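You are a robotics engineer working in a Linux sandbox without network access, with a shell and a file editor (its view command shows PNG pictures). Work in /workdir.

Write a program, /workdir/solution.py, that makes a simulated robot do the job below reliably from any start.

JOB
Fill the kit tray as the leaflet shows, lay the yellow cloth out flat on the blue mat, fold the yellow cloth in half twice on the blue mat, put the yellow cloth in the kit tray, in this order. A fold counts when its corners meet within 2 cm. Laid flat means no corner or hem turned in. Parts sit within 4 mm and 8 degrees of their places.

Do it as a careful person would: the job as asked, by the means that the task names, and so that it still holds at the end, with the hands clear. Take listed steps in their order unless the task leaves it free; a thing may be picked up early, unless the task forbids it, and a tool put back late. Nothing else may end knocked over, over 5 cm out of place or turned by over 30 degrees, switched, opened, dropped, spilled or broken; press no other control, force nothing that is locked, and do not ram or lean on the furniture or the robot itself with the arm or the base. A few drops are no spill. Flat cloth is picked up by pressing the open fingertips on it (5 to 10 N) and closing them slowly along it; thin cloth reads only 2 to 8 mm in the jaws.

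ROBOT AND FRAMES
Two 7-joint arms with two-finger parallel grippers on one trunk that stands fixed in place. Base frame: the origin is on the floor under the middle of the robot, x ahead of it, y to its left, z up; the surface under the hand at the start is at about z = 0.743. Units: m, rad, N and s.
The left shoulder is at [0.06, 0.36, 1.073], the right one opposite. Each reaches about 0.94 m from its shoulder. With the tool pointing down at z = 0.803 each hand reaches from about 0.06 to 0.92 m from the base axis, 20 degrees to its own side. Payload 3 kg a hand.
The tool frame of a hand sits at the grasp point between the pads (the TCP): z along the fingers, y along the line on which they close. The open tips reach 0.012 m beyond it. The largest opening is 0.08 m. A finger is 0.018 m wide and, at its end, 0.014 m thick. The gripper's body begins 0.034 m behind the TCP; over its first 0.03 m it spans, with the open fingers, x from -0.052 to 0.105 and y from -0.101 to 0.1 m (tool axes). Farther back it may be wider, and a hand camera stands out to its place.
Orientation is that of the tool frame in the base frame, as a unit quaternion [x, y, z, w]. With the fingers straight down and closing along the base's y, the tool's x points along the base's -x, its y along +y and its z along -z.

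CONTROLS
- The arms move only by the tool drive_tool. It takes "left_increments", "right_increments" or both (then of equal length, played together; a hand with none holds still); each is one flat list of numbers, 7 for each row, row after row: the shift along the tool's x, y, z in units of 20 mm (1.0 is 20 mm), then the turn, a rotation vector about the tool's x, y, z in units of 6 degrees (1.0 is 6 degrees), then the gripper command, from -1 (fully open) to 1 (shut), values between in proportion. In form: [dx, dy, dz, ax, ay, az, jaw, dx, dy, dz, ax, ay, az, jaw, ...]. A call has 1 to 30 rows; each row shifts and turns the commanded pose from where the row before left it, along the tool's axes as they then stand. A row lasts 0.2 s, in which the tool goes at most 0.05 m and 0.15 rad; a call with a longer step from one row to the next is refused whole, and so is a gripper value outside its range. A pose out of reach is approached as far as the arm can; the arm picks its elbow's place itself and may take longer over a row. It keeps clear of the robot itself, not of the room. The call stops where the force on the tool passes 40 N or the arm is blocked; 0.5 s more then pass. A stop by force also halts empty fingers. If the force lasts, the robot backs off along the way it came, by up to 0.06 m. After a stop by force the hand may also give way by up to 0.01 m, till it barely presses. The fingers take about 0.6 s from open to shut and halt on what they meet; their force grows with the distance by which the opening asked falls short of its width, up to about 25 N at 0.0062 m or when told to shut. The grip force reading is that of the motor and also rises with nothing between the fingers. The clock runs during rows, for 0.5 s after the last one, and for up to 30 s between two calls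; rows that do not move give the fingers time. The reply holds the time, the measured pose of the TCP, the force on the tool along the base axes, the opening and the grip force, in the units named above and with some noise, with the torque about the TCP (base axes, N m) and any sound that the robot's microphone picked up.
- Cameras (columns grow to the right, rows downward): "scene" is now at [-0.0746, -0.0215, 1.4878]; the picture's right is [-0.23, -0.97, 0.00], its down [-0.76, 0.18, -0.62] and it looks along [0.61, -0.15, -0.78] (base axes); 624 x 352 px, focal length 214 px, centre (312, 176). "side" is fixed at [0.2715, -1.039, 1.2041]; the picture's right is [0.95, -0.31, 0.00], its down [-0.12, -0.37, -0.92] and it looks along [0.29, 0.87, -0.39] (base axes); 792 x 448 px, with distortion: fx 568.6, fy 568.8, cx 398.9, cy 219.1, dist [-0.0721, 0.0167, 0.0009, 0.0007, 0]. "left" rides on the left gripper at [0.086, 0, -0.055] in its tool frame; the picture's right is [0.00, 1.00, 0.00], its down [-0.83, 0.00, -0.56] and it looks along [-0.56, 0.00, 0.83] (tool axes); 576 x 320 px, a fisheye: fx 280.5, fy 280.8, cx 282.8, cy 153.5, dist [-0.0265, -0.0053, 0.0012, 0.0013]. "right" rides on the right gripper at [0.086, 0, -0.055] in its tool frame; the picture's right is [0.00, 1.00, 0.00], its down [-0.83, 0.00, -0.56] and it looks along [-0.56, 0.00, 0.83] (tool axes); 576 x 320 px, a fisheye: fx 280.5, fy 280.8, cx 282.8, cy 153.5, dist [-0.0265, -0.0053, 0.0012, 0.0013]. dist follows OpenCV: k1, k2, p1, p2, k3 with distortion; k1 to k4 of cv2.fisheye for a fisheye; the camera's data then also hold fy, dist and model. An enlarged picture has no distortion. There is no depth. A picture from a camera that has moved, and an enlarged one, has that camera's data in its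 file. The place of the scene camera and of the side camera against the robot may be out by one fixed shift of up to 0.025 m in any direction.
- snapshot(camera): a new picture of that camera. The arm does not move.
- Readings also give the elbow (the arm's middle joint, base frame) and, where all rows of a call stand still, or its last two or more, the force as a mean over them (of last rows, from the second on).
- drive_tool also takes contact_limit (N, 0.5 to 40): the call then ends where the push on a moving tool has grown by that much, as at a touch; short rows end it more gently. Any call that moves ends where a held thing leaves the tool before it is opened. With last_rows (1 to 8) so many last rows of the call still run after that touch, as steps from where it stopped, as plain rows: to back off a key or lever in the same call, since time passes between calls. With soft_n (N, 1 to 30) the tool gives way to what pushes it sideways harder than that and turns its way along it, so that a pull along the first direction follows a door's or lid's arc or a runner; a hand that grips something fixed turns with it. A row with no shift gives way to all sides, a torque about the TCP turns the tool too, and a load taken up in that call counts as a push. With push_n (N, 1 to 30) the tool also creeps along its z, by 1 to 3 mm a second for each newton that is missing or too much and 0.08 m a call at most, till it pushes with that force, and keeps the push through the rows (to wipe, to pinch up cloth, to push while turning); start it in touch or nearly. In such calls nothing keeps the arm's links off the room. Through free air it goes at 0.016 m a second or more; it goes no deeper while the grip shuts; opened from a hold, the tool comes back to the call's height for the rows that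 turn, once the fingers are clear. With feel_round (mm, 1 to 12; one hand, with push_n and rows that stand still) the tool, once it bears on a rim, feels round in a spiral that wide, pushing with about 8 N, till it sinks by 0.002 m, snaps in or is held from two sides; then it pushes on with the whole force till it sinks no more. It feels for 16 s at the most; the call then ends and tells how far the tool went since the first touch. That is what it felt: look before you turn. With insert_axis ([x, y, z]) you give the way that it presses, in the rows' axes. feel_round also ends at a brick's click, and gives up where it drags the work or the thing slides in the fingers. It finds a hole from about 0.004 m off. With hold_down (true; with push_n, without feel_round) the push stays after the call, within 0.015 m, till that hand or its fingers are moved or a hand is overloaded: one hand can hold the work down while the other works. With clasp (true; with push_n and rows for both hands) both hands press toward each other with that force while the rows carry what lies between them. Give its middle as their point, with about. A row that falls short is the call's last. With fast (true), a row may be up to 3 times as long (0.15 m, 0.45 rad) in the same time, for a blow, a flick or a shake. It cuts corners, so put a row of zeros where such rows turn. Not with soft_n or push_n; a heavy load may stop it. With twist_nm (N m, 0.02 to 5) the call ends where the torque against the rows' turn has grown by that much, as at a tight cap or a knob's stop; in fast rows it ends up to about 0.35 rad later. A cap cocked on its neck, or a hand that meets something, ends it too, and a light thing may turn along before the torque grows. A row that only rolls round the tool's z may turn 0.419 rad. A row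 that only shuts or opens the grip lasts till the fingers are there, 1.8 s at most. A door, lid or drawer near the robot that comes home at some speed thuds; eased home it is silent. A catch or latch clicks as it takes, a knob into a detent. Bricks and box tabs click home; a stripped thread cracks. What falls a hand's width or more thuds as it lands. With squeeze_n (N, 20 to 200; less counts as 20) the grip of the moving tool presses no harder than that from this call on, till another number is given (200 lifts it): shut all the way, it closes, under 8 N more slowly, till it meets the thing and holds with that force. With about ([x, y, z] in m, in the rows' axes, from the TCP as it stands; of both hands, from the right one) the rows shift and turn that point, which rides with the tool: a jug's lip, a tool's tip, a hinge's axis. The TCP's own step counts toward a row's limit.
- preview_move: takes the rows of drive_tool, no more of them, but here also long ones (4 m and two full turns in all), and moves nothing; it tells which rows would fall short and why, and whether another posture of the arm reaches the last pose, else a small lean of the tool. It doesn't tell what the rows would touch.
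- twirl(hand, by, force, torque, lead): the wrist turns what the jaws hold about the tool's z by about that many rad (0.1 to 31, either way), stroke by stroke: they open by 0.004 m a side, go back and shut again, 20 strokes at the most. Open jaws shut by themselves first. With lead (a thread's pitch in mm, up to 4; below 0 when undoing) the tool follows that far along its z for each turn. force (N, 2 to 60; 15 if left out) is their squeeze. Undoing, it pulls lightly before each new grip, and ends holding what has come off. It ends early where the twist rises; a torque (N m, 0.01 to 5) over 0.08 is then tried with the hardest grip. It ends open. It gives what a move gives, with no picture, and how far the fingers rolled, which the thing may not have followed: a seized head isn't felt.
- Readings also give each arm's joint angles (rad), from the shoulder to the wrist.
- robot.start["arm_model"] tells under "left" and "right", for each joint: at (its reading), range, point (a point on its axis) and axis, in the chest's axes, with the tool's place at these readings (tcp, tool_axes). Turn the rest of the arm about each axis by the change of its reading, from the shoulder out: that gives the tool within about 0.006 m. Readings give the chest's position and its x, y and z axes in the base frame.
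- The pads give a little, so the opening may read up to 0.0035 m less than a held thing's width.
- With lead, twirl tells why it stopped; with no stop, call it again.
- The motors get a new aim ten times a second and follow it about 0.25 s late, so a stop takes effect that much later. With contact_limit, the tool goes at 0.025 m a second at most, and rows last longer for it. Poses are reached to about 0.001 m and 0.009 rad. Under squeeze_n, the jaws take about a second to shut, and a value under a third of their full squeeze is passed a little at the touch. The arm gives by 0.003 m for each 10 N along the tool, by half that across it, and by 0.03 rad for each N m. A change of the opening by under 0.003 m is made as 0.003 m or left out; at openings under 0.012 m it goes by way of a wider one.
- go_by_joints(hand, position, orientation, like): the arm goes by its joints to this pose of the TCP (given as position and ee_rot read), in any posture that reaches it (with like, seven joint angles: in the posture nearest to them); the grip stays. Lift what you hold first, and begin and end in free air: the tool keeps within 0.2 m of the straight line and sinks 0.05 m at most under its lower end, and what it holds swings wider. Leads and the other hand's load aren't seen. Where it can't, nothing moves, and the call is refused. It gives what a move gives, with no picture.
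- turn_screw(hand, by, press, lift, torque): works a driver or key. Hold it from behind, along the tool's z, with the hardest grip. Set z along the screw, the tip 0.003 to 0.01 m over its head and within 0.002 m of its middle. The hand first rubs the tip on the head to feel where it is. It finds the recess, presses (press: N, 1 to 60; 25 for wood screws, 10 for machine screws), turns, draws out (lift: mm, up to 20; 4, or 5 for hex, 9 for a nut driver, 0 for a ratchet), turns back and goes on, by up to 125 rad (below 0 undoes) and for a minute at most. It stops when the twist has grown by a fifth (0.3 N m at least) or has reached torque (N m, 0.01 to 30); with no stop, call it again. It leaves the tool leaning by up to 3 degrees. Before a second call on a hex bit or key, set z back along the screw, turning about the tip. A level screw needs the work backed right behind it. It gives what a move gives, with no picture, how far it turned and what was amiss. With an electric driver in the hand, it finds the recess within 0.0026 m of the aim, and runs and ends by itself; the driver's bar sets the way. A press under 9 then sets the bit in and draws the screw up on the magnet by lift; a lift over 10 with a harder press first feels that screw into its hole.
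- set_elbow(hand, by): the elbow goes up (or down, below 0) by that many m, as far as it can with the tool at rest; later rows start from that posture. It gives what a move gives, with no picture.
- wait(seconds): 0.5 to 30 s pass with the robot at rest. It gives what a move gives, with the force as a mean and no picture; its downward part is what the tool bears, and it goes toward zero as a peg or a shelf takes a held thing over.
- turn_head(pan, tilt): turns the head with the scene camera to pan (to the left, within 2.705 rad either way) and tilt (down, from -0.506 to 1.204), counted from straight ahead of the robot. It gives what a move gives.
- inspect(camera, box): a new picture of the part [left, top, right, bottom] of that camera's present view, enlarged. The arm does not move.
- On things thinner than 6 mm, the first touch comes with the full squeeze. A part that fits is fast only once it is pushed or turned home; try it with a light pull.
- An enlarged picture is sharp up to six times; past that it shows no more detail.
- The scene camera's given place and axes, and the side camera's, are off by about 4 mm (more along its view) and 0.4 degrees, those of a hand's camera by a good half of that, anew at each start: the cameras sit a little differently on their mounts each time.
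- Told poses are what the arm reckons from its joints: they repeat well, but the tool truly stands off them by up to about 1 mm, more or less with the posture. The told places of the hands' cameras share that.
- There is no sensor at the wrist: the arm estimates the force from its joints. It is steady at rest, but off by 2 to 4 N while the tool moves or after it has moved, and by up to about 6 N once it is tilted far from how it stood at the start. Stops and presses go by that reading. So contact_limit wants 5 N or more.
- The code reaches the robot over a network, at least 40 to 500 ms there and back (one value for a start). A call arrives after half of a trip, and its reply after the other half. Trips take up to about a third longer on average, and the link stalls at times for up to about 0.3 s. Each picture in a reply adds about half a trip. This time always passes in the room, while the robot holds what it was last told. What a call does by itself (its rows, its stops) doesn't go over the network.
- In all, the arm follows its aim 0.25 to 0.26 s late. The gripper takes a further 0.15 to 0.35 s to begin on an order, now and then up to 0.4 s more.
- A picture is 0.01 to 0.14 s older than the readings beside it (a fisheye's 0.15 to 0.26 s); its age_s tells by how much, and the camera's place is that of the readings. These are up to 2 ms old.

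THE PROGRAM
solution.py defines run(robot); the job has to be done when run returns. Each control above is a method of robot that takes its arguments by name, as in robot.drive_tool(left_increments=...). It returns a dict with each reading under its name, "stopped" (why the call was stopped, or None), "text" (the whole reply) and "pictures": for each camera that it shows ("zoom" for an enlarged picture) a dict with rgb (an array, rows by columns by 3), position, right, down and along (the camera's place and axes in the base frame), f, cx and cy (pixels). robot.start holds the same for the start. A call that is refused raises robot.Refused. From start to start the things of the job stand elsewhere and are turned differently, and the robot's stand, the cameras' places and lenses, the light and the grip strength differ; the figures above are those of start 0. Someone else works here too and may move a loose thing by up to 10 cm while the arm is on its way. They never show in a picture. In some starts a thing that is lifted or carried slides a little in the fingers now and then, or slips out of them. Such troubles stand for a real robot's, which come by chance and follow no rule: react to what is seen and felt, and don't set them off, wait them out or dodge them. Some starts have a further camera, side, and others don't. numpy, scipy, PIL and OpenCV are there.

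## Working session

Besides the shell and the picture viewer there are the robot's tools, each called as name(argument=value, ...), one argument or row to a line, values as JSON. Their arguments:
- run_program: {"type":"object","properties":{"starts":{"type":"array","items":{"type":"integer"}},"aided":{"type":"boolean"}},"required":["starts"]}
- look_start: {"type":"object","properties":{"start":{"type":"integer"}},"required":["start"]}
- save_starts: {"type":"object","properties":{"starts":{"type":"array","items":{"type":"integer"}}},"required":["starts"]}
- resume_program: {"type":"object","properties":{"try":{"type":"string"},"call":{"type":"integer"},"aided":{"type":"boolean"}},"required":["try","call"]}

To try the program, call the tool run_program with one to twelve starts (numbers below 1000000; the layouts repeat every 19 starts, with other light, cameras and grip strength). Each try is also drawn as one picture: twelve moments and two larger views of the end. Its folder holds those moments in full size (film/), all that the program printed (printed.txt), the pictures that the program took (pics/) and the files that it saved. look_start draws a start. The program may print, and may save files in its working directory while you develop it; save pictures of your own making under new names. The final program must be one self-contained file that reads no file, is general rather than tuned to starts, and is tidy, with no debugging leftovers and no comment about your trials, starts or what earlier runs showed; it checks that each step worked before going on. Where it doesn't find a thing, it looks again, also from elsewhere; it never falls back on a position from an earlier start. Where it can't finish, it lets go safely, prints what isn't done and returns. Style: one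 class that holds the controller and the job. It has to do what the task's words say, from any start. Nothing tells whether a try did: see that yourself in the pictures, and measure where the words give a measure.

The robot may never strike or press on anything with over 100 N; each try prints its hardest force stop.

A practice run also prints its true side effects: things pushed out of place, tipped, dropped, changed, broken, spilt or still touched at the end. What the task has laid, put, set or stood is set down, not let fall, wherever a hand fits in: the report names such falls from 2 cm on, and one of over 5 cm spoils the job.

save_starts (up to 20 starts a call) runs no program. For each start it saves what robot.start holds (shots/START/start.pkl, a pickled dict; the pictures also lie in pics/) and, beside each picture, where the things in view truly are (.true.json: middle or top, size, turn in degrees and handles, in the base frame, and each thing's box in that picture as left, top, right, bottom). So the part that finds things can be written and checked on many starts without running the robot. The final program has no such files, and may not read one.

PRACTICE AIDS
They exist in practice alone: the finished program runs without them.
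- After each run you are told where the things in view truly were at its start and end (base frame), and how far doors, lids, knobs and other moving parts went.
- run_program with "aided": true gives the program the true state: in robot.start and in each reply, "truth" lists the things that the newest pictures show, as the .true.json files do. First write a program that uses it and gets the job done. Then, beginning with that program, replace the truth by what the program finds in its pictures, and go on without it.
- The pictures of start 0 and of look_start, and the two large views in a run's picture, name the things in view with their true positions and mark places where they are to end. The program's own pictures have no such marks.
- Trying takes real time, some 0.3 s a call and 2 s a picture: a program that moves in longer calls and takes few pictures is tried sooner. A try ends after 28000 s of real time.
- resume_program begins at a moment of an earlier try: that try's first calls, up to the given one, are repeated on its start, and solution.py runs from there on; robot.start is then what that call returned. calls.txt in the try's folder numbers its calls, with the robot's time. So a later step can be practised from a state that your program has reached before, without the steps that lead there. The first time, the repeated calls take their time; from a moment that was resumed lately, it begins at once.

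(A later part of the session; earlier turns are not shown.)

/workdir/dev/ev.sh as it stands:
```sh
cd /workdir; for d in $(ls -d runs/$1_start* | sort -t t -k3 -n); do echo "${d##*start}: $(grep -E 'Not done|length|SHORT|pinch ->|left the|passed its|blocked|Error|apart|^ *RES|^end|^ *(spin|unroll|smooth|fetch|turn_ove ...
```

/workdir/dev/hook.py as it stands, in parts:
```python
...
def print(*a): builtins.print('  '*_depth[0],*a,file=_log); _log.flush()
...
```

```bash
cd /workdir; sh dev/ev.sh 157; for s in 113 115 116 117 118 121 123 124 125; do echo "== $s"; sed -n '/RES f1/,$p' runs/157_start$s/log.txt | grep -E 'DBG (up|down|strip|landed|shut|ridge)|folded [23]|arch|CORNERS [23]' | cut -c1-150; done
```

```text
113:  start t 77 c 24 unfold p L0.248 p L0.303 p L0.293 p L0.313 p A254-299T p A190-211T turn_over0 spin0 turn_over3 p A207-222F unroll2  flat 0.98 285 402 t 394 c 149 p SHORT  f1 F [11, 15] c 166 p p  f2 F [60] c 213 LOST  f2 F [122] c 232  f2 F [124] c 239  redo  Not done time 
114:  start t 79 c 24 unfold p L0.336 p A268-313T p A165-187T unfold p L0.340 p A276-323F p A131-151T unfold p L0.307 p L0.263 p L0.241 p L0.307 p A247-297F p A165-188T  Not done time 
115:  start t 79 c 25 unfold p L0.306 p L0.309 p A261-297T p A208-235T turn_over3 p A239-25F  flat 0.98 291 412 t 304 c 105 p  f1 T [3, 5] c 122 p  f2 T [20] c 161  f2 T [12] c 178  f2 T [12] c 185  f3 T [6] c 209  f3 T [5] c 216 
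116: SHORT SHORT  start t 74 c 24 unfold LOST p L0.208 p L0.203 p L0.306 p A231-275T p A193-223T turn_over3 p A241-248F unroll3 smooth-1 smooth1 turn_over3 p A243-25F unroll2 turn_over3 p A242-249F  flat 0.97 278 391 t 495 c 192 p  f1 T [5, 21] c 209 p p  f2 F [32] c 255  f2 F [49] c 272  f2 F [48] c 279  redo  Not done time 
117: LOST  start t 76 c 25 unfold p L0.326 p A268-293T p A176-202T turn_over0 spin0 turn_over1 spin1 unfold p L0.319 p A243-276T p A199-224T turn_over0 spin0 turn_over0 spin0 turn_over3 p A228-243F smooth-1 smooth1  flat 0.97 291 406 t 476 c 193 p SHORT  f1 T [6, 10] c 210 p p  f2 F [26] c 251  f2 F [131] c 269  f2 F [136] c 276  redo  Not done time 
118: LOST  start t 69 c 24 unfold p L0.265 p L0.336 p A271-314T p A185-211T unfold p L0.335 pF[0.0] p A258-266T p A169-193T turn_over3 p A242-25F unroll0 unroll3 smooth-1 smooth1  flat 0.96 277 390 t 457 c 188 p  f1 T [6, 27] c 205 p  f2 T [55] c 248  f2 T [32] c 265  f2 T [33] c 272  f3 T [6] c 295  f3 T [6] c 302 
119: FORCE  start t 71 c 24 unfold p L0.277 p L0.324 p A254-296T p A195-216T unroll2 unroll3 turn_over3 p A241-25F unroll2 unroll3 turn_over3 p A236-247F unroll3 smooth-1 smooth1 turn_over3 p A248-25F unroll2 turn_over3 p A245-248F  Not done time 
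121: BLOCK BLOCK  start t 80 c 24 unfold LOST p L0.259 p L0.342 p A275-304T p A205-222T unroll2 unroll3 turn_over3 p A232-246F unroll2 turn_over3 p A234-245F unroll3 smooth-1  flat 0.96 283 391 t 488 c 173 p  f1 T [8, 12] c 192 p  f2 T [29] c 235  f2 F [30] c 245  f2 F [18] c 252  f3 T [21] c 276  f3 T [20] c 283 
122:  start t 73 c 25 unfold p L0.260 pF[0.0] p L0.183 p L0.205 p L0.271 p L0.316 p A259-275T p A167-187T turn_over2 spin2 turn_over1 spin1 turn_over0 spin0 unfold p L0.339 p A276-308T p A168-197T  Not done time 
123:  start t 81 c 25 unfold p L0.328 p A269-287T p A166-185T turn_over0 spin0 turn_over3 p A222-237F  flat 0.98 289 402 t 273 c 101 p  f1 T [6, 8] c 118 p  f2 F [46] c 156  f2 F [77] c 172  f2 F [86] c 179  redo  Not done time 
124:  start t 73 c 24 unfold p L0.350 p A271-295T p A179-200T turn_over3 p A239-25F  flat 0.96 277 402 t 230 c 90 p  f1 T [9, 10] c 107 p p  f2 F [60] c 153  f2 F [38] c 170  f2 F [38] c 177 p  f3 F [21] c 208  f3 F [19] c 215 
125:  start t 79 c 25 unfold p L0.268 p L0.353 p A300-348F p A218-235F turn_over3 FORCE p A243-25F smooth-1  flat 0.99 290 409 t 305 c 115 p  f1 T [4, 5] c 132 p  f2 T [21] c 171  f2 T [10] c 188  f2 T [10] c 195  f3 T [11] c 219  f3 T [10] c 226 
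== 113
   DBG strip fwd [ 142.  152. -142. -152.] side [-1. 10. -1. -7.] z [2. 1. 0. 2.]
   arch 0.0163125 0.018 -0.0145
   arch 0.020749999999999998 0.012 -0.015500000000000005
   DBG shut fwd [ 116.  132.  -98. -108.] side [-64. -57. -68. -67.] z [0. 2. 0. 2.] gap 240 [0.0017, 0.0025]
   DBG up fwd [ 18.   2.  -7. -36.] side [-71. -44. -68. -77.] z [60. 28. 65. 58.] gap 54 [0.0017, 0.0025]
   DBG down fwd [ -98. -143.  -96. -117.] side [-70. -27. -59. -69.] z [ 3.  7.  1. 16.] gap 62 [0.0017, 0.0025]
   DBG shut fwd [ -93. -140.  -91. -114.] side [-75. -36. -65. -77.] z [ 3.  6.  0. 15.] gap 61 [0.0017, 0.0025]
   DBG landed fwd [ -95. -138.  -91. -122.] side [-72. -29. -60. -74.] z [0. 0. 1. 0.] gap 61 [0.0298, 0.0305]
 folded 2 0.1649 0.1681 0.844 [ 1.  1.  4. 29.] [135. 144. 164. 181.]
 CORNERS 2 -17 -5 z0 | 5 -20 z0 | -2 39 z0 | 15 -13 z1
   DBG ridge 0.0103
   DBG up fwd [ 23.  95.  38. -37.] side [-59. -22.  49. -41.] z [30.  0. 11. 38.] gap 134 [0.0103]
   DBG down fwd [-123.  -79. -150. -114.] side [-67. -17.  53. -60.] z [3. 0. 5. 4.] gap 123 [0.0067]
 folded 2 0.1277 0.1841 0.837 [15. 15. 19.  9.] [168. 132. 173. 130.]
 CORNERS 2 -30 -28 z4 | -34 -28 z3 | 35 -18 z0 | 29 76 z5
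 folded 2 0.1297 0.1848 0.828 [19. 14. 21.  8.] [173. 135. 169. 134.]
 CORNERS 2 -32 -30 z5 | -35 -29 z3 | 36 -16 z0 | 30 75 z6
== 115
   DBG strip fwd [ 145.  148. -149. -145.] side [ 4.  5. -3. -6.] z [5. 2. 0. 8.]
   arch 0.028499999999999998 0.014 -0.0014999999999999996
   DBG shut fwd [105. 111. -88. -87.] side [-70. -68. -80. -79.] z [4. 2. 0. 7.] gap 199 [0.0023, 0.0034]
   DBG up fwd [33. 16.  6. -7.] side [-70. -65. -69. -80.] z [66. 48. 51. 58.] gap 41 [0.0023, 0.0034]
   DBG down fwd [ -86. -101. -103.  -98.] side [-90. -90. -88. -90.] z [0. 0. 0. 4.] gap 18 [0.0023, 0.0034]
   DBG shut fwd [ -82.  -97. -100.  -95.] side [-95. -97. -94. -97.] z [1. 0. 1. 7.] gap 18 [0.0023, 0.003]
   DBG landed fwd [ -87. -102. -107. -107.] side [-90. -90. -88. -88.] z [0. 0. 1. 7.] gap 21 [0.03, 0.03]
 folded 2 0.1489 0.1492 0.949 [ 8. -1.  3.  4.] [148. 134. 147. 153.]
 CORNERS 2 -4 4 z7 | 10 -8 z0 | -1 0 z0 | -4 5 z1
   DBG ridge 0.0042
   DBG up fwd [ 18.  -0.  -6. -18.] side [-55. -60. -55. -68.] z [25. 19. 21. 32.] gap 38 [0.0042]
   DBG down fwd [-129. -138. -139. -132.] side [-72. -67. -64. -71.] z [1. 0. 1. 6.] gap 12 [0.0042]
 folded 2 0.1478 0.1499 0.97 [8. 1. 2. 2.] [150. 142. 146. 149.]
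 CORNERS 2 1 -2 z7 | 4 -5 z1 | -3 2 z0 | -2 5 z1
 folded 2 0.1474 0.15 0.973 [7. 0. 2. 2.] [150. 142. 146. 148.]
 CORNERS 2 0 -2 z4 | 4 -5 z0 | -2 2 z0 | -1 5 z1
   DBG ridge 0.0038
   DBG shut fwd [-128. -137. -138. -133.] side [-72. -67. -64. -69.] z [0. 0. 1. 4.] gap 13 [0.0038]
   DBG up fwd [ -92. -102. -103.  -97.] side [-74. -71. -68. -73.] z [0. 1. 1. 5.] gap 13 [0.0038]
   DBG down fwd [-133. -139. -139. -133.] side [-68. -68. -66. -67.] z [1. 1. 2. 6.] gap 6 [0.0038]
 folded 3 0.1505 0.1527 0.958 [2. 0. 2. 3.] [145. 145. 149. 152.]
 CORNERS 3 0 -3 z6 | 0 -3 z1 | 0 3 z1 | 1 3 z2
 folded 3 0.1499 0.1536 0.955 [2. 0. 1. 4.] [144. 144. 148. 153.]
 CORNERS 3 0 -2 z5 | 0 -2 z1 | 0 2 z1 | 1 2 z2
== 116
   DBG strip fwd [ 146.  142. -153. -135.] side [-5. -2. -2.  9.] z [ 1.  0.  0. 13.]
   arch 0.035875000000000004 0.016 -0.0045
   DBG shut fwd [ 109.  108. -100.  -78.] side [-53. -51. -61. -47.] z [ 0.  0.  0. 12.] gap 208 [0.0023, 0.0027]
   DBG up fwd [ 9.  7. -2. -6.] side [-66. -58. -61. -41.] z [61. 56. 53. 80.] gap 29 [0.0023, 0.0027]
   DBG down fwd [ -83.  -98. -110.  -84.] side [-72. -66. -75. -59.] z [ 1.  0.  0. 16.] gap 30 [0.0023, 0.0027]
   DBG shut fwd [ -76.  -94. -102.  -77.] side [-83. -78. -90. -72.] z [ 2.  1.  0. 15.] gap 31 [0.0023, 0.0031]
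   DBG landed fwd [ -94. -109. -117.  -88.] side [-75. -68. -80. -66.] z [ 1.  0.  0. 14.] gap 33 [0.03, 0.03]
 folded 2 0.1521 0.1572 0.932 [ 5.  1.  1. 11.] [157. 137. 150. 157.]
 CORNERS 2 -16 2 z0 | 15 -3 z14 | 4 -6 z1 | -2 7 z0
   DBG ridge 0.0031
   DBG up fwd [ 17.  -9. -12. -19.] side [-46. -53. -59. -62.] z [21. 20. 19. 68.] gap 39 [0.0027]
   DBG down fwd [-131. -138. -137.  -89.] side [-49. -58. -65. -68.] z [ 1.  3.  0. 13.] gap 50 [0.0027]
 folded 2 0.1557 0.1604 0.891 [12. -2.  6.  5.] [154. 145. 147. 150.]
 CORNERS 2 -13 2 z1 | 25 -24 z13 | 0 13 z1 | -10 9 z3
 folded 2 0.1554 0.1602 0.893 [13. -1.  5.  5.] [155. 145. 147. 152.]
 CORNERS 2 -13 2 z0 | 25 -24 z13 | 0 12 z1 | -10 8 z2
== 117
   DBG strip fwd [ 148.  148. -148. -147.] side [11.  1. -2. -9.] z [5. 7. 0. 0.]
   arch 0.016999999999999998 0.016 -0.0024999999999999996
   DBG shut fwd [ 119.  121. -114. -112.] side [-46. -56. -62. -63.] z [5. 8. 0. 0.] gap 235 [0.0027, 0.003]
   DBG up fwd [ 15.  16. -16.  -9.] side [-67. -69. -56. -79.] z [58. 47. 42. 51.] gap 34 [0.0027, 0.003]
   DBG down fwd [ -93. -117. -118. -112.] side [-74. -71. -70. -81.] z [0. 0. 1. 0.] gap 25 [0.0027, 0.003]
   DBG landed fwd [ -97. -121. -123. -118.] side [-71. -66. -67. -77.] z [0. 0. 1. 1.] gap 26 [0.0297, 0.03]
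 folded 2 0.1499 0.1534 0.93 [ 9. -1.  4. 13.] [152. 134. 149. 154.]
 CORNERS 2 -6 -3 z1 | 13 -11 z0 | -2 6 z0 | -4 7 z1
   DBG ridge 0.0087
   DBG up fwd [ 27.  63.   8. -45.] side [-18.  46.  20. -26.] z [ 9.  0.  0. 31.] gap 130 [0.0087]
   DBG down fwd [-105. -108. -182. -117.] side [ -7.  53.  50. -63.] z [ 0.  0.  9. 18.] gap 131 [0.0021]
 folded 2 0.1398 0.204 0.714 [11. 10. 26.  1.] [126. 206. 179. 111.]
 CORNERS 2 -36 -63 z17 | 9 -26 z1 | 41 24 z-1 | -15 66 z6
 folded 2 0.1454 0.206 0.706 [11. 10. 33.  2.] [126. 214. 187. 116.]
 CORNERS 2 -39 -67 z8 | 10 -24 z1 | 43 25 z-1 | -15 66 z5
== 118
   DBG strip fwd [ 132.  157. -141. -148.] side [11.  2. -6. -7.] z [12.  0.  0.  7.]
   arch 0.016375 0.021 -0.018000000000000002
   arch 0.02275 0.016 -0.0165
   DBG shut fwd [  89.  119. -110. -112.] side [-62. -72. -73. -74.] z [13.  0.  0.  8.] gap 231 [0.0023, 0.0035]
   DBG up fwd [ 42.  14.   2. -29.] side [-70. -82. -82. -92.] z [87. 47. 51. 59.] gap 75 [0.0023, 0.0035]
   DBG down fwd [ -73. -110. -111. -109.] side [-59. -93. -90. -95.] z [0. 3. 3. 6.] gap 52 [0.0023, 0.0038]
   DBG shut fwd [ -68. -103. -104. -103.] side [ -61.  -99.  -96. -100.] z [0. 2. 2. 8.] gap 52 [0.0023, 0.0029]
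   DBG landed fwd [ -72. -113. -115. -115.] side [-57. -91. -88. -91.] z [ 0.  3.  3. 10.] gap 55 [0.0302, 0.0299]
 folded 2 0.1448 0.1542 0.952 [5. 4. 1. 2.] [155. 139. 143. 146.]
 CORNERS 2 -12 -1 z3 | -12 1 z3 | -14 0 z10 | 40 1 z0
   DBG ridge 0.0049
   DBG up fwd [ 25.  -8. -12. -41.] side [-44. -73. -61. -70.] z [42. 26. 22. 36.] gap 70 [0.0032]
   DBG down fwd [-108. -133. -138. -131.] side [-56. -77. -69. -74.] z [-1.  4.  2. 14.] gap 32 [0.0043]
 folded 2 0.1505 0.1527 0.963 [8. 2. 3. 4.] [152. 143. 148. 156.]
 CORNERS 2 -8 -5 z4 | -9 4 z2 | -5 -3 z14 | 22 4 z-1
 folded 2 0.1504 0.1523 0.963 [9. 2. 3. 4.] [151. 143. 148. 156.]
 CORNERS 2 -8 -5 z3 | -8 4 z1 | -6 -3 z11 | 23 4 z-1
   DBG ridge 0.0038
   DBG shut fwd [-110. -134. -139. -132.] side [-58. -79. -70. -76.] z [-1.  4.  1. 12.] gap 32 [0.0038]
   DBG up fwd [ -79. -104. -108. -104.] side [-52. -72. -63. -68.] z [-1.  4.  1. 11.] gap 32 [0.0023]
   DBG down fwd [-132. -135. -137. -134.] side [-67. -72. -67. -66.] z [ 5.  8.  7. 19.] gap 6 [0.0023]
 folded 3 0.1503 0.1519 0.966 [3. 2. 1. 6.] [143. 148. 155. 150.]
 CORNERS 3 -3 1 z8 | 1 2 z7 | 2 0 z18 | 1 -3 z5
 folded 3 0.15 0.1517 0.969 [3. 1. 1. 5.] [144. 146. 152. 151.]
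 CORNERS 3 -3 0 z6 | 1 2 z5 | 1 0 z15 | 2 -2 z3
== 121
   DBG strip fwd [ 146.  139. -148. -136.] side [-5. -0.  2.  3.] z [ 1.  0.  0. 12.]
   arch 0.020875 0.024 -0.0085
   arch 0.025187500000000005 0.022 -0.0095
   DBG shut fwd [ 120.  120. -110.  -86.] side [-68. -64. -69. -65.] z [ 0.  0.  0. 15.] gap 231 [0.0027, 0.0055]
   DBG up fwd [ 25.  18.   7. -38.] side [-80. -75. -83. -50.] z [55. 54. 48. 86.] gap 70 [0.0027, 0.0055]
   DBG down fwd [ -93.  -97. -112.  -82.] side [-96. -89. -92. -82.] z [ 0.  2.  0. 20.] gap 32 [0.0027, 0.0055]
   DBG shut fwd [ -91.  -90. -106.  -76.] side [-100.  -95.  -99.  -87.] z [ 0.  2.  2. 22.] gap 32 [0.0027, 0.007]
   DBG landed fwd [ -99.  -91. -113.  -85.] side [-98. -91. -95. -83.] z [ 0.  1.  2. 22.] gap 30 [0.0296, 0.0296]
 folded 2 0.146 0.1478 0.949 [8. 2. 4. 2.] [143. 137. 149. 147.]
 CORNERS 2 -14 6 z2 | 5 -3 z1 | -5 -3 z0 | 14 0 z22
   DBG ridge 0.0023
 folded 2 0.1463 0.1496 0.928 [10. -2. -2.  4.] [148. 134. 139. 149.]
 CORNERS 2 -12 7 z1 | 4 -2 z1 | -6 -2 z0 | 16 -1 z21
 folded 2 0.1476 0.1486 0.939 [ 9.  1. -1.  4.] [149. 137. 141. 151.]
 CORNERS 2 -9 6 z0 | 6 -2 z1 | -1 0 z0 | 3 -4 z6
   DBG ridge 0.0027
   DBG shut fwd [-110. -101. -118.  -99.] side [-95. -91. -94. -93.] z [0. 1. 0. 7.] gap 19 [0.0027]
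   DBG up fwd [-101.  -94. -111.  -93.] side [-62. -61. -58. -63.] z [0. 1. 1. 8.] gap 19 [0.0027]
   DBG down fwd [-132. -119. -133. -112.] side [-75. -71. -72. -74.] z [ 1.  3.  3. 12.] gap 21 [0.0027]
 folded 3 0.147 0.149 0.962 [4. 0. 2. 4.] [142. 142. 148. 151.]
 CORNERS 3 1 9 z3 | 2 -5 z3 | -1 8 z1 | -1 -12 z12
 folded 3 0.148 0.149 0.959 [2. 1. 3. 8.] [142. 144. 152. 150.]
 CORNERS 3 0 8 z2 | 2 -4 z2 | 0 7 z1 | -2 -11 z9
== 123
   DBG strip fwd [ 143.  151. -144. -150.] side [-0. -1.  3. -1.] z [16.  1.  0.  0.]
   arch 0.012125 0.005 -0.011000000000000001
   DBG shut fwd [ 121.  141. -110.  -97.] side [-51. -55. -59. -65.] z [22.  1.  0.  0.] gap 251 [0.0036, 0.0023]
   DBG up fwd [ 34.   1. -16. -22.] side [-54. -60. -73. -77.] z [46. 19. 55. 75.] gap 61 [0.0036, 0.0023]
   DBG down fwd [-115. -143. -113.  -98.] side [-59. -57. -71. -77.] z [2. 4. 1. 0.] gap 49 [0.0038, 0.0023]
   DBG shut fwd [-112. -142. -113.  -98.] side [-64. -61. -73. -79.] z [2. 4. 1. 0.] gap 48 [0.0038, 0.0022]
   DBG landed fwd [-114. -146. -118. -104.] side [-64. -61. -75. -80.] z [2. 1. 0. 0.] gap 46 [0.0299, 0.0302]
 folded 2 0.1569 0.1717 0.864 [15. 14.  2.  6.] [176. 144. 142. 161.]
 CORNERS 2 -14 23 z1 | -1 -5 z0 | 6 -17 z0 | 8 0 z2
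   DBG ridge 0.0041
   DBG up fwd [22. 17. 11.  7.] side [-28. -42. -42. -52.] z [20.  0. 28. 43.] gap 29 [0.0022]
   DBG down fwd [ -91. -118. -118. -105.] side [  9. -49. -62. -66.] z [-1. 12.  6.  5.] gap 76 [0.0022]
 folded 2 0.1495 0.1637 0.9 [11.  6.  7. 13.] [145. 146. 158. 148.]
 CORNERS 2 -12 -1 z13 | -19 -11 z7 | -13 -20 z6 | 43 32 z0
 folded 2 0.1501 0.1703 0.889 [11.  6.  7.  8.] [164. 146. 151. 150.]
 CORNERS 2 -30 8 z1 | -14 -14 z3 | -6 -24 z0 | 53 29 z0
== 124
   DBG strip fwd [ 138.  148. -139. -146.] side [-8. -7. 11.  4.] z [ 5.  1.  0. 36.]
   arch 0.0119375 0.007 0.009
   DBG shut fwd [ 102.  130. -108. -112.] side [-62. -59. -60. -42.] z [ 1.  2.  0. 27.] gap 243 [0.0021, 0.0029]
   DBG up fwd [ -4.  -2.  -8. -48.] side [-72. -73. -48. -35.] z [69. 33. 33. 49.] gap 60 [0.0021, 0.0029]
   DBG down fwd [ -77. -121. -124. -121.] side [-85. -78. -57. -49.] z [ 5.  0.  0. 25.] gap 57 [0.0021, 0.0034]
   DBG shut fwd [ -73. -117. -122. -119.] side [-87. -83. -61. -55.] z [ 5.  0.  1. 25.] gap 57 [0.0021, 0.0027]
   DBG landed fwd [ -68. -112. -117. -119.] side [-89. -86. -66. -56.] z [ 5.  0.  0. 25.] gap 61 [0.0302, 0.0296]
 folded 2 0.1545 0.1616 0.858 [19.  8.  3.  9.] [165. 128. 133. 181.]
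 CORNERS 2 -13 -4 z0 | 20 -33 z5 | 0 23 z25 | -5 14 z0
   DBG ridge 0.0038
   DBG up fwd [  7.   8.   4. -13.] side [-65. -65. -44. -44.] z [40. 16. 13. 35.] gap 30 [0.0023]
   DBG down fwd [-111. -139. -143. -121.] side [-73. -68. -50. -50.] z [ 4.  0.  0. 22.] gap 39 [0.0032]
 folded 2 0.1568 0.1598 0.905 [13.  5. 11.  7.] [163. 141. 144. 164.]
 CORNERS 2 -13 -3 z0 | 11 -18 z4 | 10 6 z22 | -8 14 z0
 folded 2 0.1569 0.1597 0.904 [13.  5. 11.  7.] [162. 141. 144. 165.]
 CORNERS 2 -12 -2 z0 | 12 -17 z4 | 6 3 z15 | -7 15 z0
   DBG ridge 0.0019
   DBG shut fwd [ -91. -119. -122. -104.] side [-77. -72. -54. -59.] z [ 3.  0.  0. 15.] gap 39 [0.0044]
   DBG up fwd [-55. -79. -84. -69.] side [-75. -73. -55. -61.] z [ 1.  0.  0. 13.] gap 35 [0.0042]
   DBG down fwd [-112. -113. -118. -102.] side [-76. -78. -59. -59.] z [ 1.  1.  2. 20.] gap 22 [0.0042]
 folded 3 0.1526 0.1561 0.912 [ 4. 10.  7.  9.] [144. 135. 161. 153.]
 CORNERS 3 -9 2 z1 | -7 0 z1 | 8 -9 z19 | 9 7 z3
 folded 3 0.1529 0.1569 0.909 [4. 9. 9. 9.] [142. 135. 164. 154.]
 CORNERS 3 -9 1 z1 | -7 0 z1 | 6 -8 z17 | 9 6 z1
== 125
   DBG strip fwd [ 146.  150. -148. -147.] side [-2.  1.  2. -2.] z [ 9.  0.  0. 13.]
   arch 0.018 0.009 0.0029999999999999996
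   DBG shut fwd [ 120.  124. -108. -106.] side [-70. -66. -69. -72.] z [ 8.  0.  0. 13.] gap 233 [0.003, 0.0033]
   DBG up fwd [ -6. -15. -17. -32.] side [-72. -61. -74. -87.] z [50. 41. 48. 64.] gap 31 [0.003, 0.0033]
   DBG down fwd [ -96. -115. -112. -104.] side [-88. -81. -86. -90.] z [ 0.  0.  0. 17.] gap 21 [0.0033, 0.0033]
   DBG shut fwd [ -91. -110. -107. -100.] side [-92. -87. -91. -94.] z [ 0.  0.  0. 17.] gap 20 [0.0033, 0.0037]
   DBG landed fwd [-102. -122. -119. -116.] side [-87. -80. -84. -85.] z [ 0.  0.  1. 17.] gap 21 [0.0303, 0.03]
 folded 2 0.1488 0.1506 0.962 [4. 3. 3. 5.] [147. 143. 150. 149.]
 CORNERS 2 -3 7 z0 | 7 -10 z0 | -1 0 z17 | -3 2 z1
   DBG ridge 0.0041
   DBG up fwd [  8.  -7.  -8. -27.] side [-65. -64. -65. -71.] z [27. 21. 24. 38.] gap 35 [0.0041]
   DBG down fwd [-128. -137. -137. -128.] side [-72. -70. -66. -72.] z [ 0.  1.  3. 17.] gap 10 [0.0041]
 folded 2 0.1494 0.1505 0.973 [3. 3. 3. 3.] [150. 144. 148. 149.]
 CORNERS 2 -4 2 z1 | 2 -4 z0 | 2 -3 z17 | -1 5 z3
 folded 2 0.1495 0.1509 0.971 [3. 3. 3. 3.] [150. 145. 148. 149.]
 CORNERS 2 -3 2 z2 | 2 -3 z0 | 2 -4 z16 | -1 5 z2
   DBG ridge 0.0041
   DBG shut fwd [-130. -139. -138. -129.] side [-72. -70. -66. -72.] z [ 0.  1.  2. 15.] gap 11 [0.0041]
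   DBG up fwd [-103. -111. -111. -103.] side [-62. -60. -56. -62.] z [ 0.  1.  2. 15.] gap 10 [0.0037]
   DBG down fwd [-133. -139. -138. -127.] side [-68. -69. -66. -69.] z [ 1.  2.  4. 19.] gap 12 [0.0037]
 folded 3 0.1515 0.1536 0.967 [2. 2. 2. 1.] [146. 152. 148. 150.]
 CORNERS 3 -1 4 z2 | 0 -1 z1 | -1 -6 z19 | 2 3 z3
 folded 3 0.1512 0.154 0.966 [3. 2. 2. 1.] [147. 151. 149. 151.]
 CORNERS 3 -1 4 z2 | 0 -1 z1 | -1 -5 z17 | 2 3 z3
```

```bash
cd /workdir; for d in runs/155_start* runs/156_start* runs/157_start*; do f=$d/log.txt; a=$(grep -B3 'RES flat' $f | grep missing | tail -1); b=$(grep 'RES flat' $f | head -1); c=$(grep 'folded 1' $f | head -1); e=$(grep 'RES f1' $f | head -1); [ -n "$b" ] && echo "${d##*start} $a |${b#RES flat} |${c#*folded 1} |${e#RES f1}" | sed 's/\. / /g; s/\.\]/]/g; s/  */ /g; s/ t [0-9]* c [0-9]*//; s/ c [0-9]*$//; s/missing//; s/sides//'; done; echo; for s in 119 116 121 ; do echo == $s; grep -E "missing|^(smooth|unroll|turn_over|spin)|RES (smooth|unroll|turn_over|spin)" runs/157_start$s/log.txt | cut -c1-130; done; sed -n 1,60p dev/job.py
```

```text
100  [-0 7 3 6]  [286 290 291 289] [408 408] | RES flat 0.98 281 406 | 0.1492 0.299 0.972 [3 3 2 3] [297 147 297 145] | RES f1 T [2, 4]
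89  [ 2 4 3 10]  [291 296 282 291] [414 407] | RES flat 0.99 280 397 | 0.1495 0.2985 0.984 [4 3 5 1] [298 149 298 147] | RES f1 T [3, 15]
90  [ 3 1 -0 1]  [292 298 295 283] [404 421] | RES flat 1.0 284 404 | 0.15 0.3053 0.96 [-1 0 2 1] [300 147 295 149] | RES f1 T [7, 14]
91  [2 5 2 6]  [290 296 281 283] [401 411] | RES flat 0.98 285 407 | 0.1496 0.2986 0.965 [4 1 5 2] [296 150 291 145] | RES f1 T [3, 5]
92  [4 1 5 1]  [291 288 288 290] [405 413] | RES flat 1.0 288 407 | 0.1488 0.2955 0.982 [3 3 1 1] [297 146 291 146] | RES f1 T [3, 6]
93  [ 2 -1 7 2]  [288 285 286 291] [402 411] | RES flat 0.99 284 403 | 0.1492 0.2982 0.976 [3 2 4 2] [298 147 294 147] | RES f1 T [3, 6]
94  [ 4 -4 3 4]  [287 287 289 291] [412 404] | RES flat 0.98 283 401 | 0.1504 0.3013 0.955 [5 1 1 1] [299 147 292 149] | RES f1 T [5, 5]
95  [3 1 0 5]  [290 292 283 287] [410 404] | RES flat 0.99 287 405 | 0.1494 0.2988 0.978 [5 1 1 2] [298 146 295 146] | RES f1 T [5, 8]
96  [4 3 1 4]  [294 292 291 287] [405 418] | RES flat 0.98 290 406 | 0.1508 0.3006 0.966 [3 3 5 1] [300 150 294 147] | RES f1 T [3, 8]
98  [4 2 3 2]  [293 288 287 290] [411 408] | RES flat 0.99 291 409 | 0.1507 0.2999 0.97 [3 4 1 1] [300 146 293 149] | RES f1 T [7, 9]
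99  [3 4 4 5]  [288 287 287 289] [402 412] | RES flat 0.98 289 409 | 0.147 0.299 0.961 [3 1 3 4] [295 146 292 146] | RES f1 T [2, 5]
101  [ 4 -1 4 3]  [286 288 287 282] [412 396] | RES flat 0.97 287 404 | 0.1477 0.2948 0.963 [ 5 2 -1 8] [295 144 290 144] | RES f1 T [4, 16]
102  [ 3 6 -4 1]  [288 286 284 293] [405 409] | RES flat 0.99 285 407 | 0.15 0.2972 0.975 [ 3 2 2 -1] [296 148 292 147] | RES f1 T [4, 4]
103  [ 4 3 -1 4]  [289 292 292 288] [408 414] | RES flat 0.98 289 407 | 0.1531 0.2999 0.966 [2 5 1 1] [300 148 295 151] | RES f1 T [5, 5]
104  [4 3 3 2]  [287 288 285 284] [404 405] | RES flat 0.99 287 409 | 0.1488 0.2951 0.97 [4 0 4 1] [292 143 292 146] | RES f1 T [2, 4]
105  [4 0 7 6]  [288 292 281 280] [408 398] | RES flat 0.98 282 403 | 0.1501 0.2986 0.963 [5 3 0 2] [299 149 291 146] | RES f1 T [6, 9]
106  [-2 6 3 3]  [287 292 291 288] [410 408] | RES flat 0.97 281 403 | 0.1514 0.3001 0.969 [ 4 -1 7 -0] [291 149 300 151] | RES f1 T [5, 7]
107  [ 2 2 12 4]  [293 290 277 289] [401 411] | RES flat 0.98 279 399 | 0.1504 0.2987 0.966 [ 4 -0 2 3] [295 146 294 145] | RES f1 T [1, 13]
108  [3 1 4 1]  [290 291 290 287] [412 407] | RES flat 0.99 290 409 | 0.149 0.3004 0.961 [3 2 3 0] [298 148 292 146] | RES f1 T [4, 6]
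110  [ 2 -0 3 3]  [286 288 288 289] [410 405] | RES flat 0.99 289 410 | 0.1464 0.2986 0.974 [ 5 -0 4 -0] [295 144 291 146] | RES f1 T [4, 9]
111  [1 1 3 4]  [292 288 290 287] [406 412] | RES flat 0.97 288 405 | 0.1505 0.3034 0.951 [3 8 2 4] [304 147 292 148] | RES f1 T [8, 17]
112  [ 1 10 8 2]  [275 282 290 288] [412 391] | RES flat 0.97 273 382 | 0.1487 0.3027 0.964 [4 1 1 0] [301 144 292 145] | RES f1 T [12, 30]
113  [2 6 3 1]  [285 288 292 288] [405 410] | RES flat 0.98 285 402 | 0.1523 0.302 0.942 [1 7 1 4] [301 147 290 150] | RES f1 F [11, 15]
115  [-1 1 4 2]  [290 290 291 289] [410 410] | RES flat 0.98 291 412 | 0.1502 0.2968 0.975 [4 1 1 1] [297 142 292 148] | RES f1 T [3, 5]
116  [ 1 5 3 11]  [291 285 279 286] [409 397] | RES flat 0.97 278 391 | 0.1478 0.2972 0.969 [ 5 1 5 -0] [296 146 292 148] | RES f1 T [5, 21]
117  [5 7 1 3]  [287 292 294 287] [407 413] | RES flat 0.97 291 406 | 0.1509 0.2998 0.955 [2 4 4 2] [301 145 288 153] | RES f1 T [6, 10]
118  [16 4 3 -0]  [279 292 289 275] [384 417] | RES flat 0.96 277 390 | 0.1477 0.3029 0.957 [-0 1 4 -0] [298 147 291 147] | RES f1 T [6, 27]
121  [ 2 0 -3 12]  [281 277 276 281] [402 386] | RES flat 0.96 283 391 | 0.146 0.2945 0.976 [6 4 2 1] [294 143 291 144] | RES f1 T [8, 12]
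123  [4 7 4 1]  [285 288 290 290] [402 412] | RES flat 0.98 289 402 | 0.1486 0.2981 0.977 [1 3 0 3] [296 145 294 146] | RES f1 T [6, 8]
124  [ 2 8 3 -5]  [282 284 278 283] [397 400] | RES flat 0.96 277 402 | 0.1471 0.2962 0.946 [-1 4 3 1] [290 144 289 137] | RES f1 T [9, 10]
125  [-1 1 3 3]  [288 290 292 291] [407 414] | RES flat 0.99 290 409 | 0.1494 0.2995 0.971 [3 2 1 2] [298 147 293 148] | RES f1 T [4, 5]

== 119
 missing [ 1. 70. 30. 60.] sides [ 64. 241.  60. 201.] [236. 220.]
 missing [ 7.  5. 11. 12.] sides [287. 253. 266. 283.] [392. 377.]
 missing [ 6.  6. 15. 12.] sides [286. 260. 261. 284.] [393. 378.]
 missing [ 7.  4. 15. 12.] sides [286. 262. 260. 285.] [393. 379.]
 missing [ 2.  4. 21. 10.] sides [287. 287. 263. 283.] [386. 405.]
 missing [ 1.  3. 22.  9.] sides [288. 287. 260. 281.] [384. 404.]
 missing [ 0.  4. 22.  8.] sides [288. 287. 261. 285.] [384. 407.]
 missing [ 2.  1. -4. 20.] sides [275. 279. 261. 291.] [410. 372.]
 missing [ 3.  2. -4. 19.] sides [274. 280. 260. 292.] [409. 372.]
 missing [ 2.  5. -4. 20.] sides [278. 281. 274. 283.] [411. 377.]
 missing [ 2.  4.  4. 21.] sides [276. 287. 263. 290.] [411. 379.]
 missing [ 2.  0. 21.  4.] sides [288. 277. 277. 290.] [387. 413.]
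 missing [ 2.  0. 21.  5.] sides [288. 277. 275. 291.] [386. 412.]
== 116
 missing [-3.  3. 30. 30.] sides [ 78. 242.  55. 200.] [224. 235.]
 missing [8. 7. 1. 2.] sides [254. 213. 214. 287.] [345. 335.]
 missing [ 2.  6. -3. 11.] sides [286. 281. 275. 284.] [403. 393.]
 missing [ 2.  8. -1. 13.] sides [287. 281. 274. 286.] [403. 394.]
 missing [ 3.  7. -2.  9.] sides [287. 281. 274. 291.] [404. 397.]
 missing [ 3.  4.  1. 10.] sides [290. 290. 278. 286.] [408. 401.]
 missing [ 4.  1. 13.  2.] sides [290. 280. 276. 290.] [394. 408.]
 missing [ 4.  1. 13.  2.] sides [290. 280. 276. 289.] [393. 408.]
 missing [ 1.  5.  3. 11.] sides [291. 285. 279. 286.] [409. 397.]
== 121
 missing [42. 28. 30.  6.] sides [189.  80. 129. 125.] [218. 150.]
 missing [ 7.  5. 11. 22.] sides [277. 266. 277. 254.] [398. 361.]
 missing [ 6.  5. 12. 23.] sides [277. 266. 280. 255.] [400. 361.]
 missing [ 6.  6. 11.  5.] sides [277. 266. 275. 279.] [401. 374.]
 missing [ 0.  3. 19.  5.] sides [282. 276. 277. 284.] [386. 405.]
 missing [ 0.  3. 15.  6.] sides [282. 277. 278. 282.] [386. 405.]
 missing [ 3. -1. -2. 10.] sides [278. 272. 279. 281.] [402. 383.]
 missing [ 3. -1. -4. 14.] sides [278. 274. 277. 279.] [402. 381.]
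 missing [ 2.  0. -3. 12.] sides [281. 277. 276. 281.] [402. 386.]
"""Fills the kit tray, lays the cloth flat, folds it twice and puts it in the tray."""
import cv2
import numpy as np
from scipy.spatial.transform import Rotation

HANDS = ('left', 'right')
SHOULDER = {'left': np.array([0.06, 0.36]), 'right': np.array([0.06, -0.36])}
EASY_YAW = {'left': -65, 'right': 50}
CAMERA_PLACE = np.array([0.086, 0.0, -0.055])
CAMERA_AXIS = np.array([-0.56, 0.0, 0.83])
CLOSE_BOX = (173, 43, 393, 263)
CLOTH_BOX = (110, 0, 456, 250)
ARCH_BOX = (163, 60, 403, 300)
CLOSE = 0.19
STRAIGHT_DOWN = -34
TIPS = 0.012

TABLE, MAT, TRAY_FLOOR, RACK, RIM, POST = 0.740, 0.743, 0.744, 0.762, 0.780, 0.778
FUSES = ('yellow', 'blue', 'red', 'green')
TAPE = 'purple'
PARTS = FUSES + (TAPE,)
MAT_SIDES, TRAY_SIDES = (0.42, 0.40), (0.308, 0.228)
TABLE_EDGE = 0.24
CARRY, CARRY_STEP = 0.797, 0.025
SIDE = 0.30
CLOTH_TOP = MAT + 0.002
TOUCH = 0.7565
SWING = ((0.14, 1), (0.55, 1), (0.96, 1), (0.65, 0.79), (0.38, 0.38), (0.14, 0.12), (0.07, 0.08), (0, 0.06), (0, 0.03), (0, 0))
TRAIL = ((0, 0.42), (0.12, 0.385), (0.24, 0.32), (0.35, 0.23), (0.44, 0.125), (0.51, 0.04), (0.56, 0.018))
UNROLL = ((3, 0.05), (2, 0.05), (1.6, 0.3), (1.1, 0.6), (0.3, 0.55), (0.3, 0.1))
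BITE, PLEAT, EDGE, LAYER = 0.039, 0.046, 0.011, 0.0012
TWO_LAYERS, FOUR_LAYERS = 0.0021, 0.0024
TURNED_IN = np.array([0.0075, 0.01, 0.01, 0.0075])
STROKE = ((0.005, 0), (0.02, 0.005), (0.032, 0.002))
DRAPE = ((0.215, 0.165, 0), (0.215, 0.136, 0), (0.125, 0.107, 0), (0.055, 0.06, 0), (0.015, 0.023, 0), (0, 0.008, 0))
LEANING = ((0.25, 0.165, 0), (0.25, 0.13, 1), (0.1, 0.08, 1), (0.05, 0.04, 1), (0.018, 0.018, 0.8), (0, 0.008, 0))
OVER_RIM = ((0.19, 0.068, 0), (0.12, 0.068, 0), (0.05, 0.052, 0), (0.01, 0.018, 0), (0, 0.008, 0))
CLOTH_PLACE, FREE = -0.04, 0.108
STRIP_TURN = -38
RELAY = np.array([-0.1, 0.08])
FUSE_RADIUS, FUSE_HEIGHT, FUSE_GRIP = 0.011, 0.050, 0.034
TAPE_RADIUS, TAPE_HEIGHT = 0.028, 0.019
GRIP = {**dict.fromkeys(FUSES, FUSE_GRIP), TAPE: 0.020}

# hue, half range of the hue, least saturation; in pictures balanced on the table top
COLOURS = {'yellow': (45, 15, 0.54), 'red': (3, 16, 0.42), 'green': (128, 36, 0.30),
           'blue': (219, 22, 0.22), 'purple': (280, 28, 0.28)}
TABLE_COLOUR = np.array([1.0, 0.883, 0.68])


class Job:
    """The controller of both arms, the picture analysis and the steps of the job."""

    def __init__(self, robot):
        self.robot = robot
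        self.state = dict(robot.start)
        self.aim, self.opening = {}, {}
        for hand in HANDS:
            self.settle(hand, True)
            self.opening[hand] = self.width(hand) if self.width(hand) > 0.012 else 0.0
```

```bash
cd /workdir; cat > solution.py <<'E'
import time
def run(robot):
    a=time.monotonic(); b=time.time()
    for _ in range(3):
        r=robot.wait(seconds=2); print(r['time'],time.monotonic()-a,time.time()-b)
    print(time.ctime())
E
sed -n 60,260p dev/job.py
```

```text
            self.opening[hand] = self.width(hand) if self.width(hand) > 0.012 else 0.0
        self.gain = {hand: np.ones(3) for hand in HANDS}
        self.camera_shift = {hand: np.zeros(3) for hand in HANDS}
        self.mat = self.tray = self.tray_turn = None
        self.seats, self.parts, self.last_seen, self.mistaken, self.seated = {}, {}, {}, {}, []
        self.balanced, self.calibrated = dict.fromkeys(HANDS, False), dict.fromkeys(HANDS, False)

    # ------------------------------------------------------------------ geometry

    @staticmethod
    def unit(v):
        return v / np.maximum(np.linalg.norm(v, axis=-1, keepdims=True), 1e-9)

    @staticmethod
    def heading(angle):
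        return np.array([np.cos(np.radians(angle)), np.sin(np.radians(angle))])

    @staticmethod
    def angle(v):
        return float(np.degrees(np.arctan2(v[1], v[0])))

    @staticmethod
    def nearest(angle, wanted, period=180):
        """The angle, changed by whole periods, that lies nearest to the wanted one."""
        return wanted + (angle - wanted + period / 2) % period - period / 2

    @staticmethod
    def tool(yaw, pitch=0.0, roll=0.0):
        """Fingers down; the camera faces against yaw, pitch leans the wrist that way, roll lifts the finger at yaw + 90."""
        return Rotation.from_euler('ZYX', [yaw, -pitch, roll], degrees=True) * Rotation.from_quat([0, 1, 0, 0])

    # ------------------------------------------------------------------ controller

    def call(self, name, **arguments):
        reply = getattr(self.robot, name)(**arguments)
        self.state.update(reply)
        return reply

    def position(self, hand):
        return np.array(self.state[hand + '_position'])

    def width(self, hand):
        return self.state[hand + '_gripper_width']

    def settle(self, hand, turned):
        """Takes the measured place as the commanded one, and the measured turn too if it has left the aim."""
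        turn = Rotation.from_quat(self.state[hand + '_ee_rot'])
        if not turned and (turn * self.aim[hand][2].inv()).magnitude() < 0.025:
            self.aim[hand] = (self.position(hand), *self.aim[hand][1:])
            return
        yaw, pitch, roll = (turn * self.tool(0).inv()).as_euler('ZYX', degrees=True)
        self.aim[hand] = (self.position(hand), (self.nearest(yaw, EASY_YAW[hand], 360), -pitch, roll), turn)

    def poses(self, legs, step=0.04, rest=0):
        """For each hand its poses, row by row, on the way through the legs.

        A leg gives each hand a dict with some of at, yaw, pitch, roll and jaws, and may set its step or rows.
        """
        hands = [hand for hand in HANDS if any(hand in leg for leg in legs)]
        now = {h: np.r_[self.aim[h][0], self.aim[h][1], self.opening[h]] for h in hands}
        path = {hand: [] for hand in hands}
        for leg in legs:
            goal, rows = {}, 1
            for hand in hands:
                wish, old = leg.get(hand, {}), now[hand]
                goal[hand] = new = np.r_[wish.get('at', old[:3]), [
                    wish.get(name, value) for name, value in zip(('yaw', 'pitch', 'roll', 'jaws'), old[3:])]]
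                rows = max(rows, np.linalg.norm(new[:3] - old[:3]) / leg.get('step', step),
                           np.linalg.norm(new[3:6] - old[3:6]) / 8.0)
            rows = leg.get('rows', int(np.ceil(rows - 1e-6)))
            for hand in hands:
                path[hand] += list(np.linspace(now[hand], goal[hand], rows + 1)[1:])
            now = goal
        return {hand: path[hand] + [now[hand]] * rest for hand in hands}

    def in_reach(self, *legs):
        """Whether the robot reckons that its arms can drive through the legs."""
        aim, opening = dict(self.aim), dict(self.opening)
        rows = {hand + '_increments': self.increments(hand, poses[:30]) for hand, poses in self.poses(legs).items()}
        self.aim, self.opening = aim, opening
        return 'every row is in reach' in self.robot.preview_move(**rows)['text']

    def move(self, *legs, step=0.04, rest=0, **options):
        """Drives through the legs and tells whether the hands arrived."""
        path = self.poses(legs, step, rest)
        hands = list(path)
        for first in range(0, len(path[hands[0]]), 30):
            rows = {hand + '_increments': self.increments(hand, path[hand][first:first + 30]) for hand in hands}
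            reply = self.call('drive_tool', **rows, **options)
            stopped = reply['stopped'] or ''
            off = {hand: np.linalg.norm(self.position(hand) - self.aim[hand][0]) for hand in hands}
            for hand in hands:
                if stopped or off[hand] > 0.0012:
                    self.settle(hand, 'now the measured one' in stopped)
            if stopped or max(off.values()) > 0.012 and 'push_n' not in options:
                return False
        return True

    def reach(self, hand, **wish):
        """Moves one hand through free air and takes out what it is then still off."""
        self.move({hand: wish})
        for _ in range(2):
            off = np.linalg.norm(self.position(hand) - wish['at'])
            if off > 0.0007 and not self.state['stopped']:
                self.settle(hand, False)
                self.move({hand: wish})
        return np.linalg.norm(self.position(hand) - wish['at']) < 0.003

    def increments(self, hand, poses):
        rows = []
        for pose in poses:
            at, _, turn = self.aim[hand]
            new = self.tool(*pose[3:6])
            rows += [*turn.inv().apply(pose[:3] - at) / 0.02, *(turn.inv() * new).as_rotvec() / np.radians(6),
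                     np.clip(1 - pose[6] / 0.04, -1, 1)]
            self.aim[hand], self.opening[hand] = (pose[:3], tuple(pose[3:6]), new), pose[6]
        return [float(value) for value in rows]

    def raised(self, hand, z):
        """A leg's entry that takes the hand straight up to z, if it is lower."""
        at = self.aim[hand][0]
        return dict(at=[at[0], at[1], max(at[2], z)])

    def travel(self, hand, wish):
        """Takes the hand up and through free air by its joints, which also gives the arm its usual posture."""
        if self.aim[hand][0][2] < 0.89 or self.opening[hand] != wish.get('jaws', self.opening[hand]):
            self.move({hand: dict(self.raised(hand, 0.9), jaws=wish.get('jaws', self.opening[hand]))}, step=0.05)
        way = np.radians(self.angle(np.subtract(wish['at'][:2], SHOULDER[hand])))
        inward = 1 if hand == 'right' else -1
        like = [inward * way, 0, 0, 2.2, 0, 0.8, inward * (way - np.radians(wish['yaw']))]
        try:
            self.call('go_by_joints', hand=hand, position=[float(value) for value in wish['at']],
                      orientation=self.tool(wish['yaw'], wish['pitch']).as_quat().tolist(), like=np.array(like).tolist())
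        except self.robot.Refused:
            self.move({hand: wish}, step=0.05, rest=2)
        else:
            self.settle(hand, True)

    def aside(self, hand):
        """A leg's entry for the place where a hand waits, out of the other one's way."""
        if hand == 'left':
            return dict(at=[0.48, 0.44, 1.12], yaw=0, pitch=0, roll=0)
        return dict(at=[0.45, -0.45, 1.08], yaw=0, pitch=0, roll=0)

    # ------------------------------------------------------------------ pictures

    def picture(self, hand, box=None):
        if box is None:
            picture = dict(self.call('snapshot', camera=hand)['pictures'][hand])
        else:
            picture = dict(self.call('inspect', camera=hand, box=list(box))['pictures']['zoom'])
        picture['position'] = picture['position'] + self.aim[hand][2].apply(self.camera_shift[hand])
        picture['rgb'] = np.float32(picture['rgb'] * self.gain[hand])
        return picture

    def viewpoint(self, point, distance, yaw, pitch):
        """A leg's entry that has the hand's camera look at the point."""
        at = np.asarray(point) - self.tool(yaw, pitch).apply(CAMERA_PLACE + distance * CAMERA_AXIS)
        return dict(at=at, yaw=yaw, pitch=pitch, roll=0)

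    def balance(self, hand, picture):
        """Sets the camera's colour gains so that the table top to the left of the mat has its usual colour."""
        table = self.plan(picture, self.grid(self.mat + [-0.08, 0.33], 0.11, 0.005), TABLE).reshape(-1, 3)
        table = table[table.min(axis=1) > 20]
        if len(table) > 1000:
            self.gain[hand] = 150 * TABLE_COLOUR / np.median(table, axis=0)
            picture['rgb'] = np.float32(picture['rgb'] * self.gain[hand])
            self.balanced[hand] = True

    @staticmethod
    def project(picture, points):
        ray = np.asarray(points, float) - picture['position']
        x, y, z = ray @ picture['right'], ray @ picture['down'], ray @ picture['along']
        if picture.get('model') == 'fisheye':
            radius = np.hypot(x, y) + 1e-9
            angle = np.arctan2(radius, z)
            scale = angle * (1 + sum(k * angle ** (2 * i + 2) for i, k in enumerate(picture['dist']))) / radius
        else:
            scale = 1 / np.maximum(z, 1e-6)
        return np.stack([picture['cx'] + picture['f'] * x * scale,
                         picture['cy'] + picture.get('fy', picture['f']) * y * scale], -1)

    @staticmethod
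    def grid(centre, half, cell):
        """The x and y of the cells of a square map."""
        steps = np.arange(-round(half / cell), round(half / cell) + 1) * cell
        return np.stack(np.meshgrid(centre[0] + steps, centre[1] + steps, indexing='ij'), -1)

    def plan(self, picture, grid, z, layer=None):
        """The picture, or a layer made of it, as a map of the level plane at z."""
        pixels = np.float32(self.project(picture, np.dstack([grid, np.full(grid.shape[:2], z)])))
        return cv2.remap(picture['rgb'] if layer is None else layer, pixels - 0.5, None, cv2.INTER_LINEAR)

    @staticmethod
    def tint(rgb, colour):
        """From 0 to 1 for each pixel: how well it has the colour."""
        hue, saturation, value = cv2.split(cv2.cvtColor(cv2.GaussianBlur(rgb, (0, 0), 0.7), cv2.COLOR_RGB2HSV))
        if colour == 'grey':
            return np.clip((0.30 - saturation) / 0.14, 0, 1) * np.clip((value - 70) / 30, 0, 1)
        middle, spread, least = COLOURS[colour]
        off = np.abs((hue - middle + 180) % 360 - 180)
```

run_program(
  starts=[0],
  aided=true,
)

```text
start 0: the program ran to its end; ended at 8 s after 3 calls; force stops 0; side effects: none; picture: runs/158_start0/film.png
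truly, at the start (base frame, m): green service fuse middle [0.41, 0.199, 0.765], turned 63.0 degrees; red service fuse middle [0.522, 0.177, 0.765], turned 118.0 degrees; blue service fuse middle [0.424, 0.317, 0.765], turned -141.0 degrees; yellow service fuse middle [0.505, 0.12, 0.765], turned -28.0 degrees; purple tape roll middle [0.525, 0.256, 0.749], turned 45.0 degrees; yellow cloth middle [0.716, 0.13, 0.76], its own corners [[0.717, 0.244, 0.742], [0.683, 0.173, 0.741], [0.669, -0.004, 0.744], [0.754, 0.129, 0.755]], 22% lying open; blue mat top [0.61, -0.12, 0.743], turned -90.0 degrees; kit tray top [0.54, -0.465, 0.744], turned -90.0 degrees; kit tray middle [0.58, -0.465, 0.76], turned -90.0 degrees
truly, at the end (base frame, m): green service fuse middle [0.41, 0.199, 0.765], turned 63.0 degrees; red service fuse middle [0.522, 0.177, 0.765], turned 118.0 degrees; blue service fuse middle [0.424, 0.317, 0.765], turned -141.0 degrees; yellow service fuse middle [0.505, 0.12, 0.765], turned -28.0 degrees; purple tape roll middle [0.525, 0.256, 0.749], turned 45.0 degrees; yellow cloth middle [0.716, 0.13, 0.76], its own corners [[0.717, 0.244, 0.742], [0.683, 0.173, 0.741], [0.669, -0.004, 0.744], [0.754, 0.129, 0.755]], 22% lying open; blue mat top [0.61, -0.12, 0.743], turned -90.0 degrees; kit tray top [0.54, -0.465, 0.744], turned -90.0 degrees; kit tray middle [0.58, -0.465, 0.76], turned -90.0 degrees
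2.6 3.1248063079983694 3.1248083114624023
5.2 6.231286394002382 6.231285810470581
7.7 9.55377296700317 9.553772449493408
Sat Dec 26 12:07:53 2026
```

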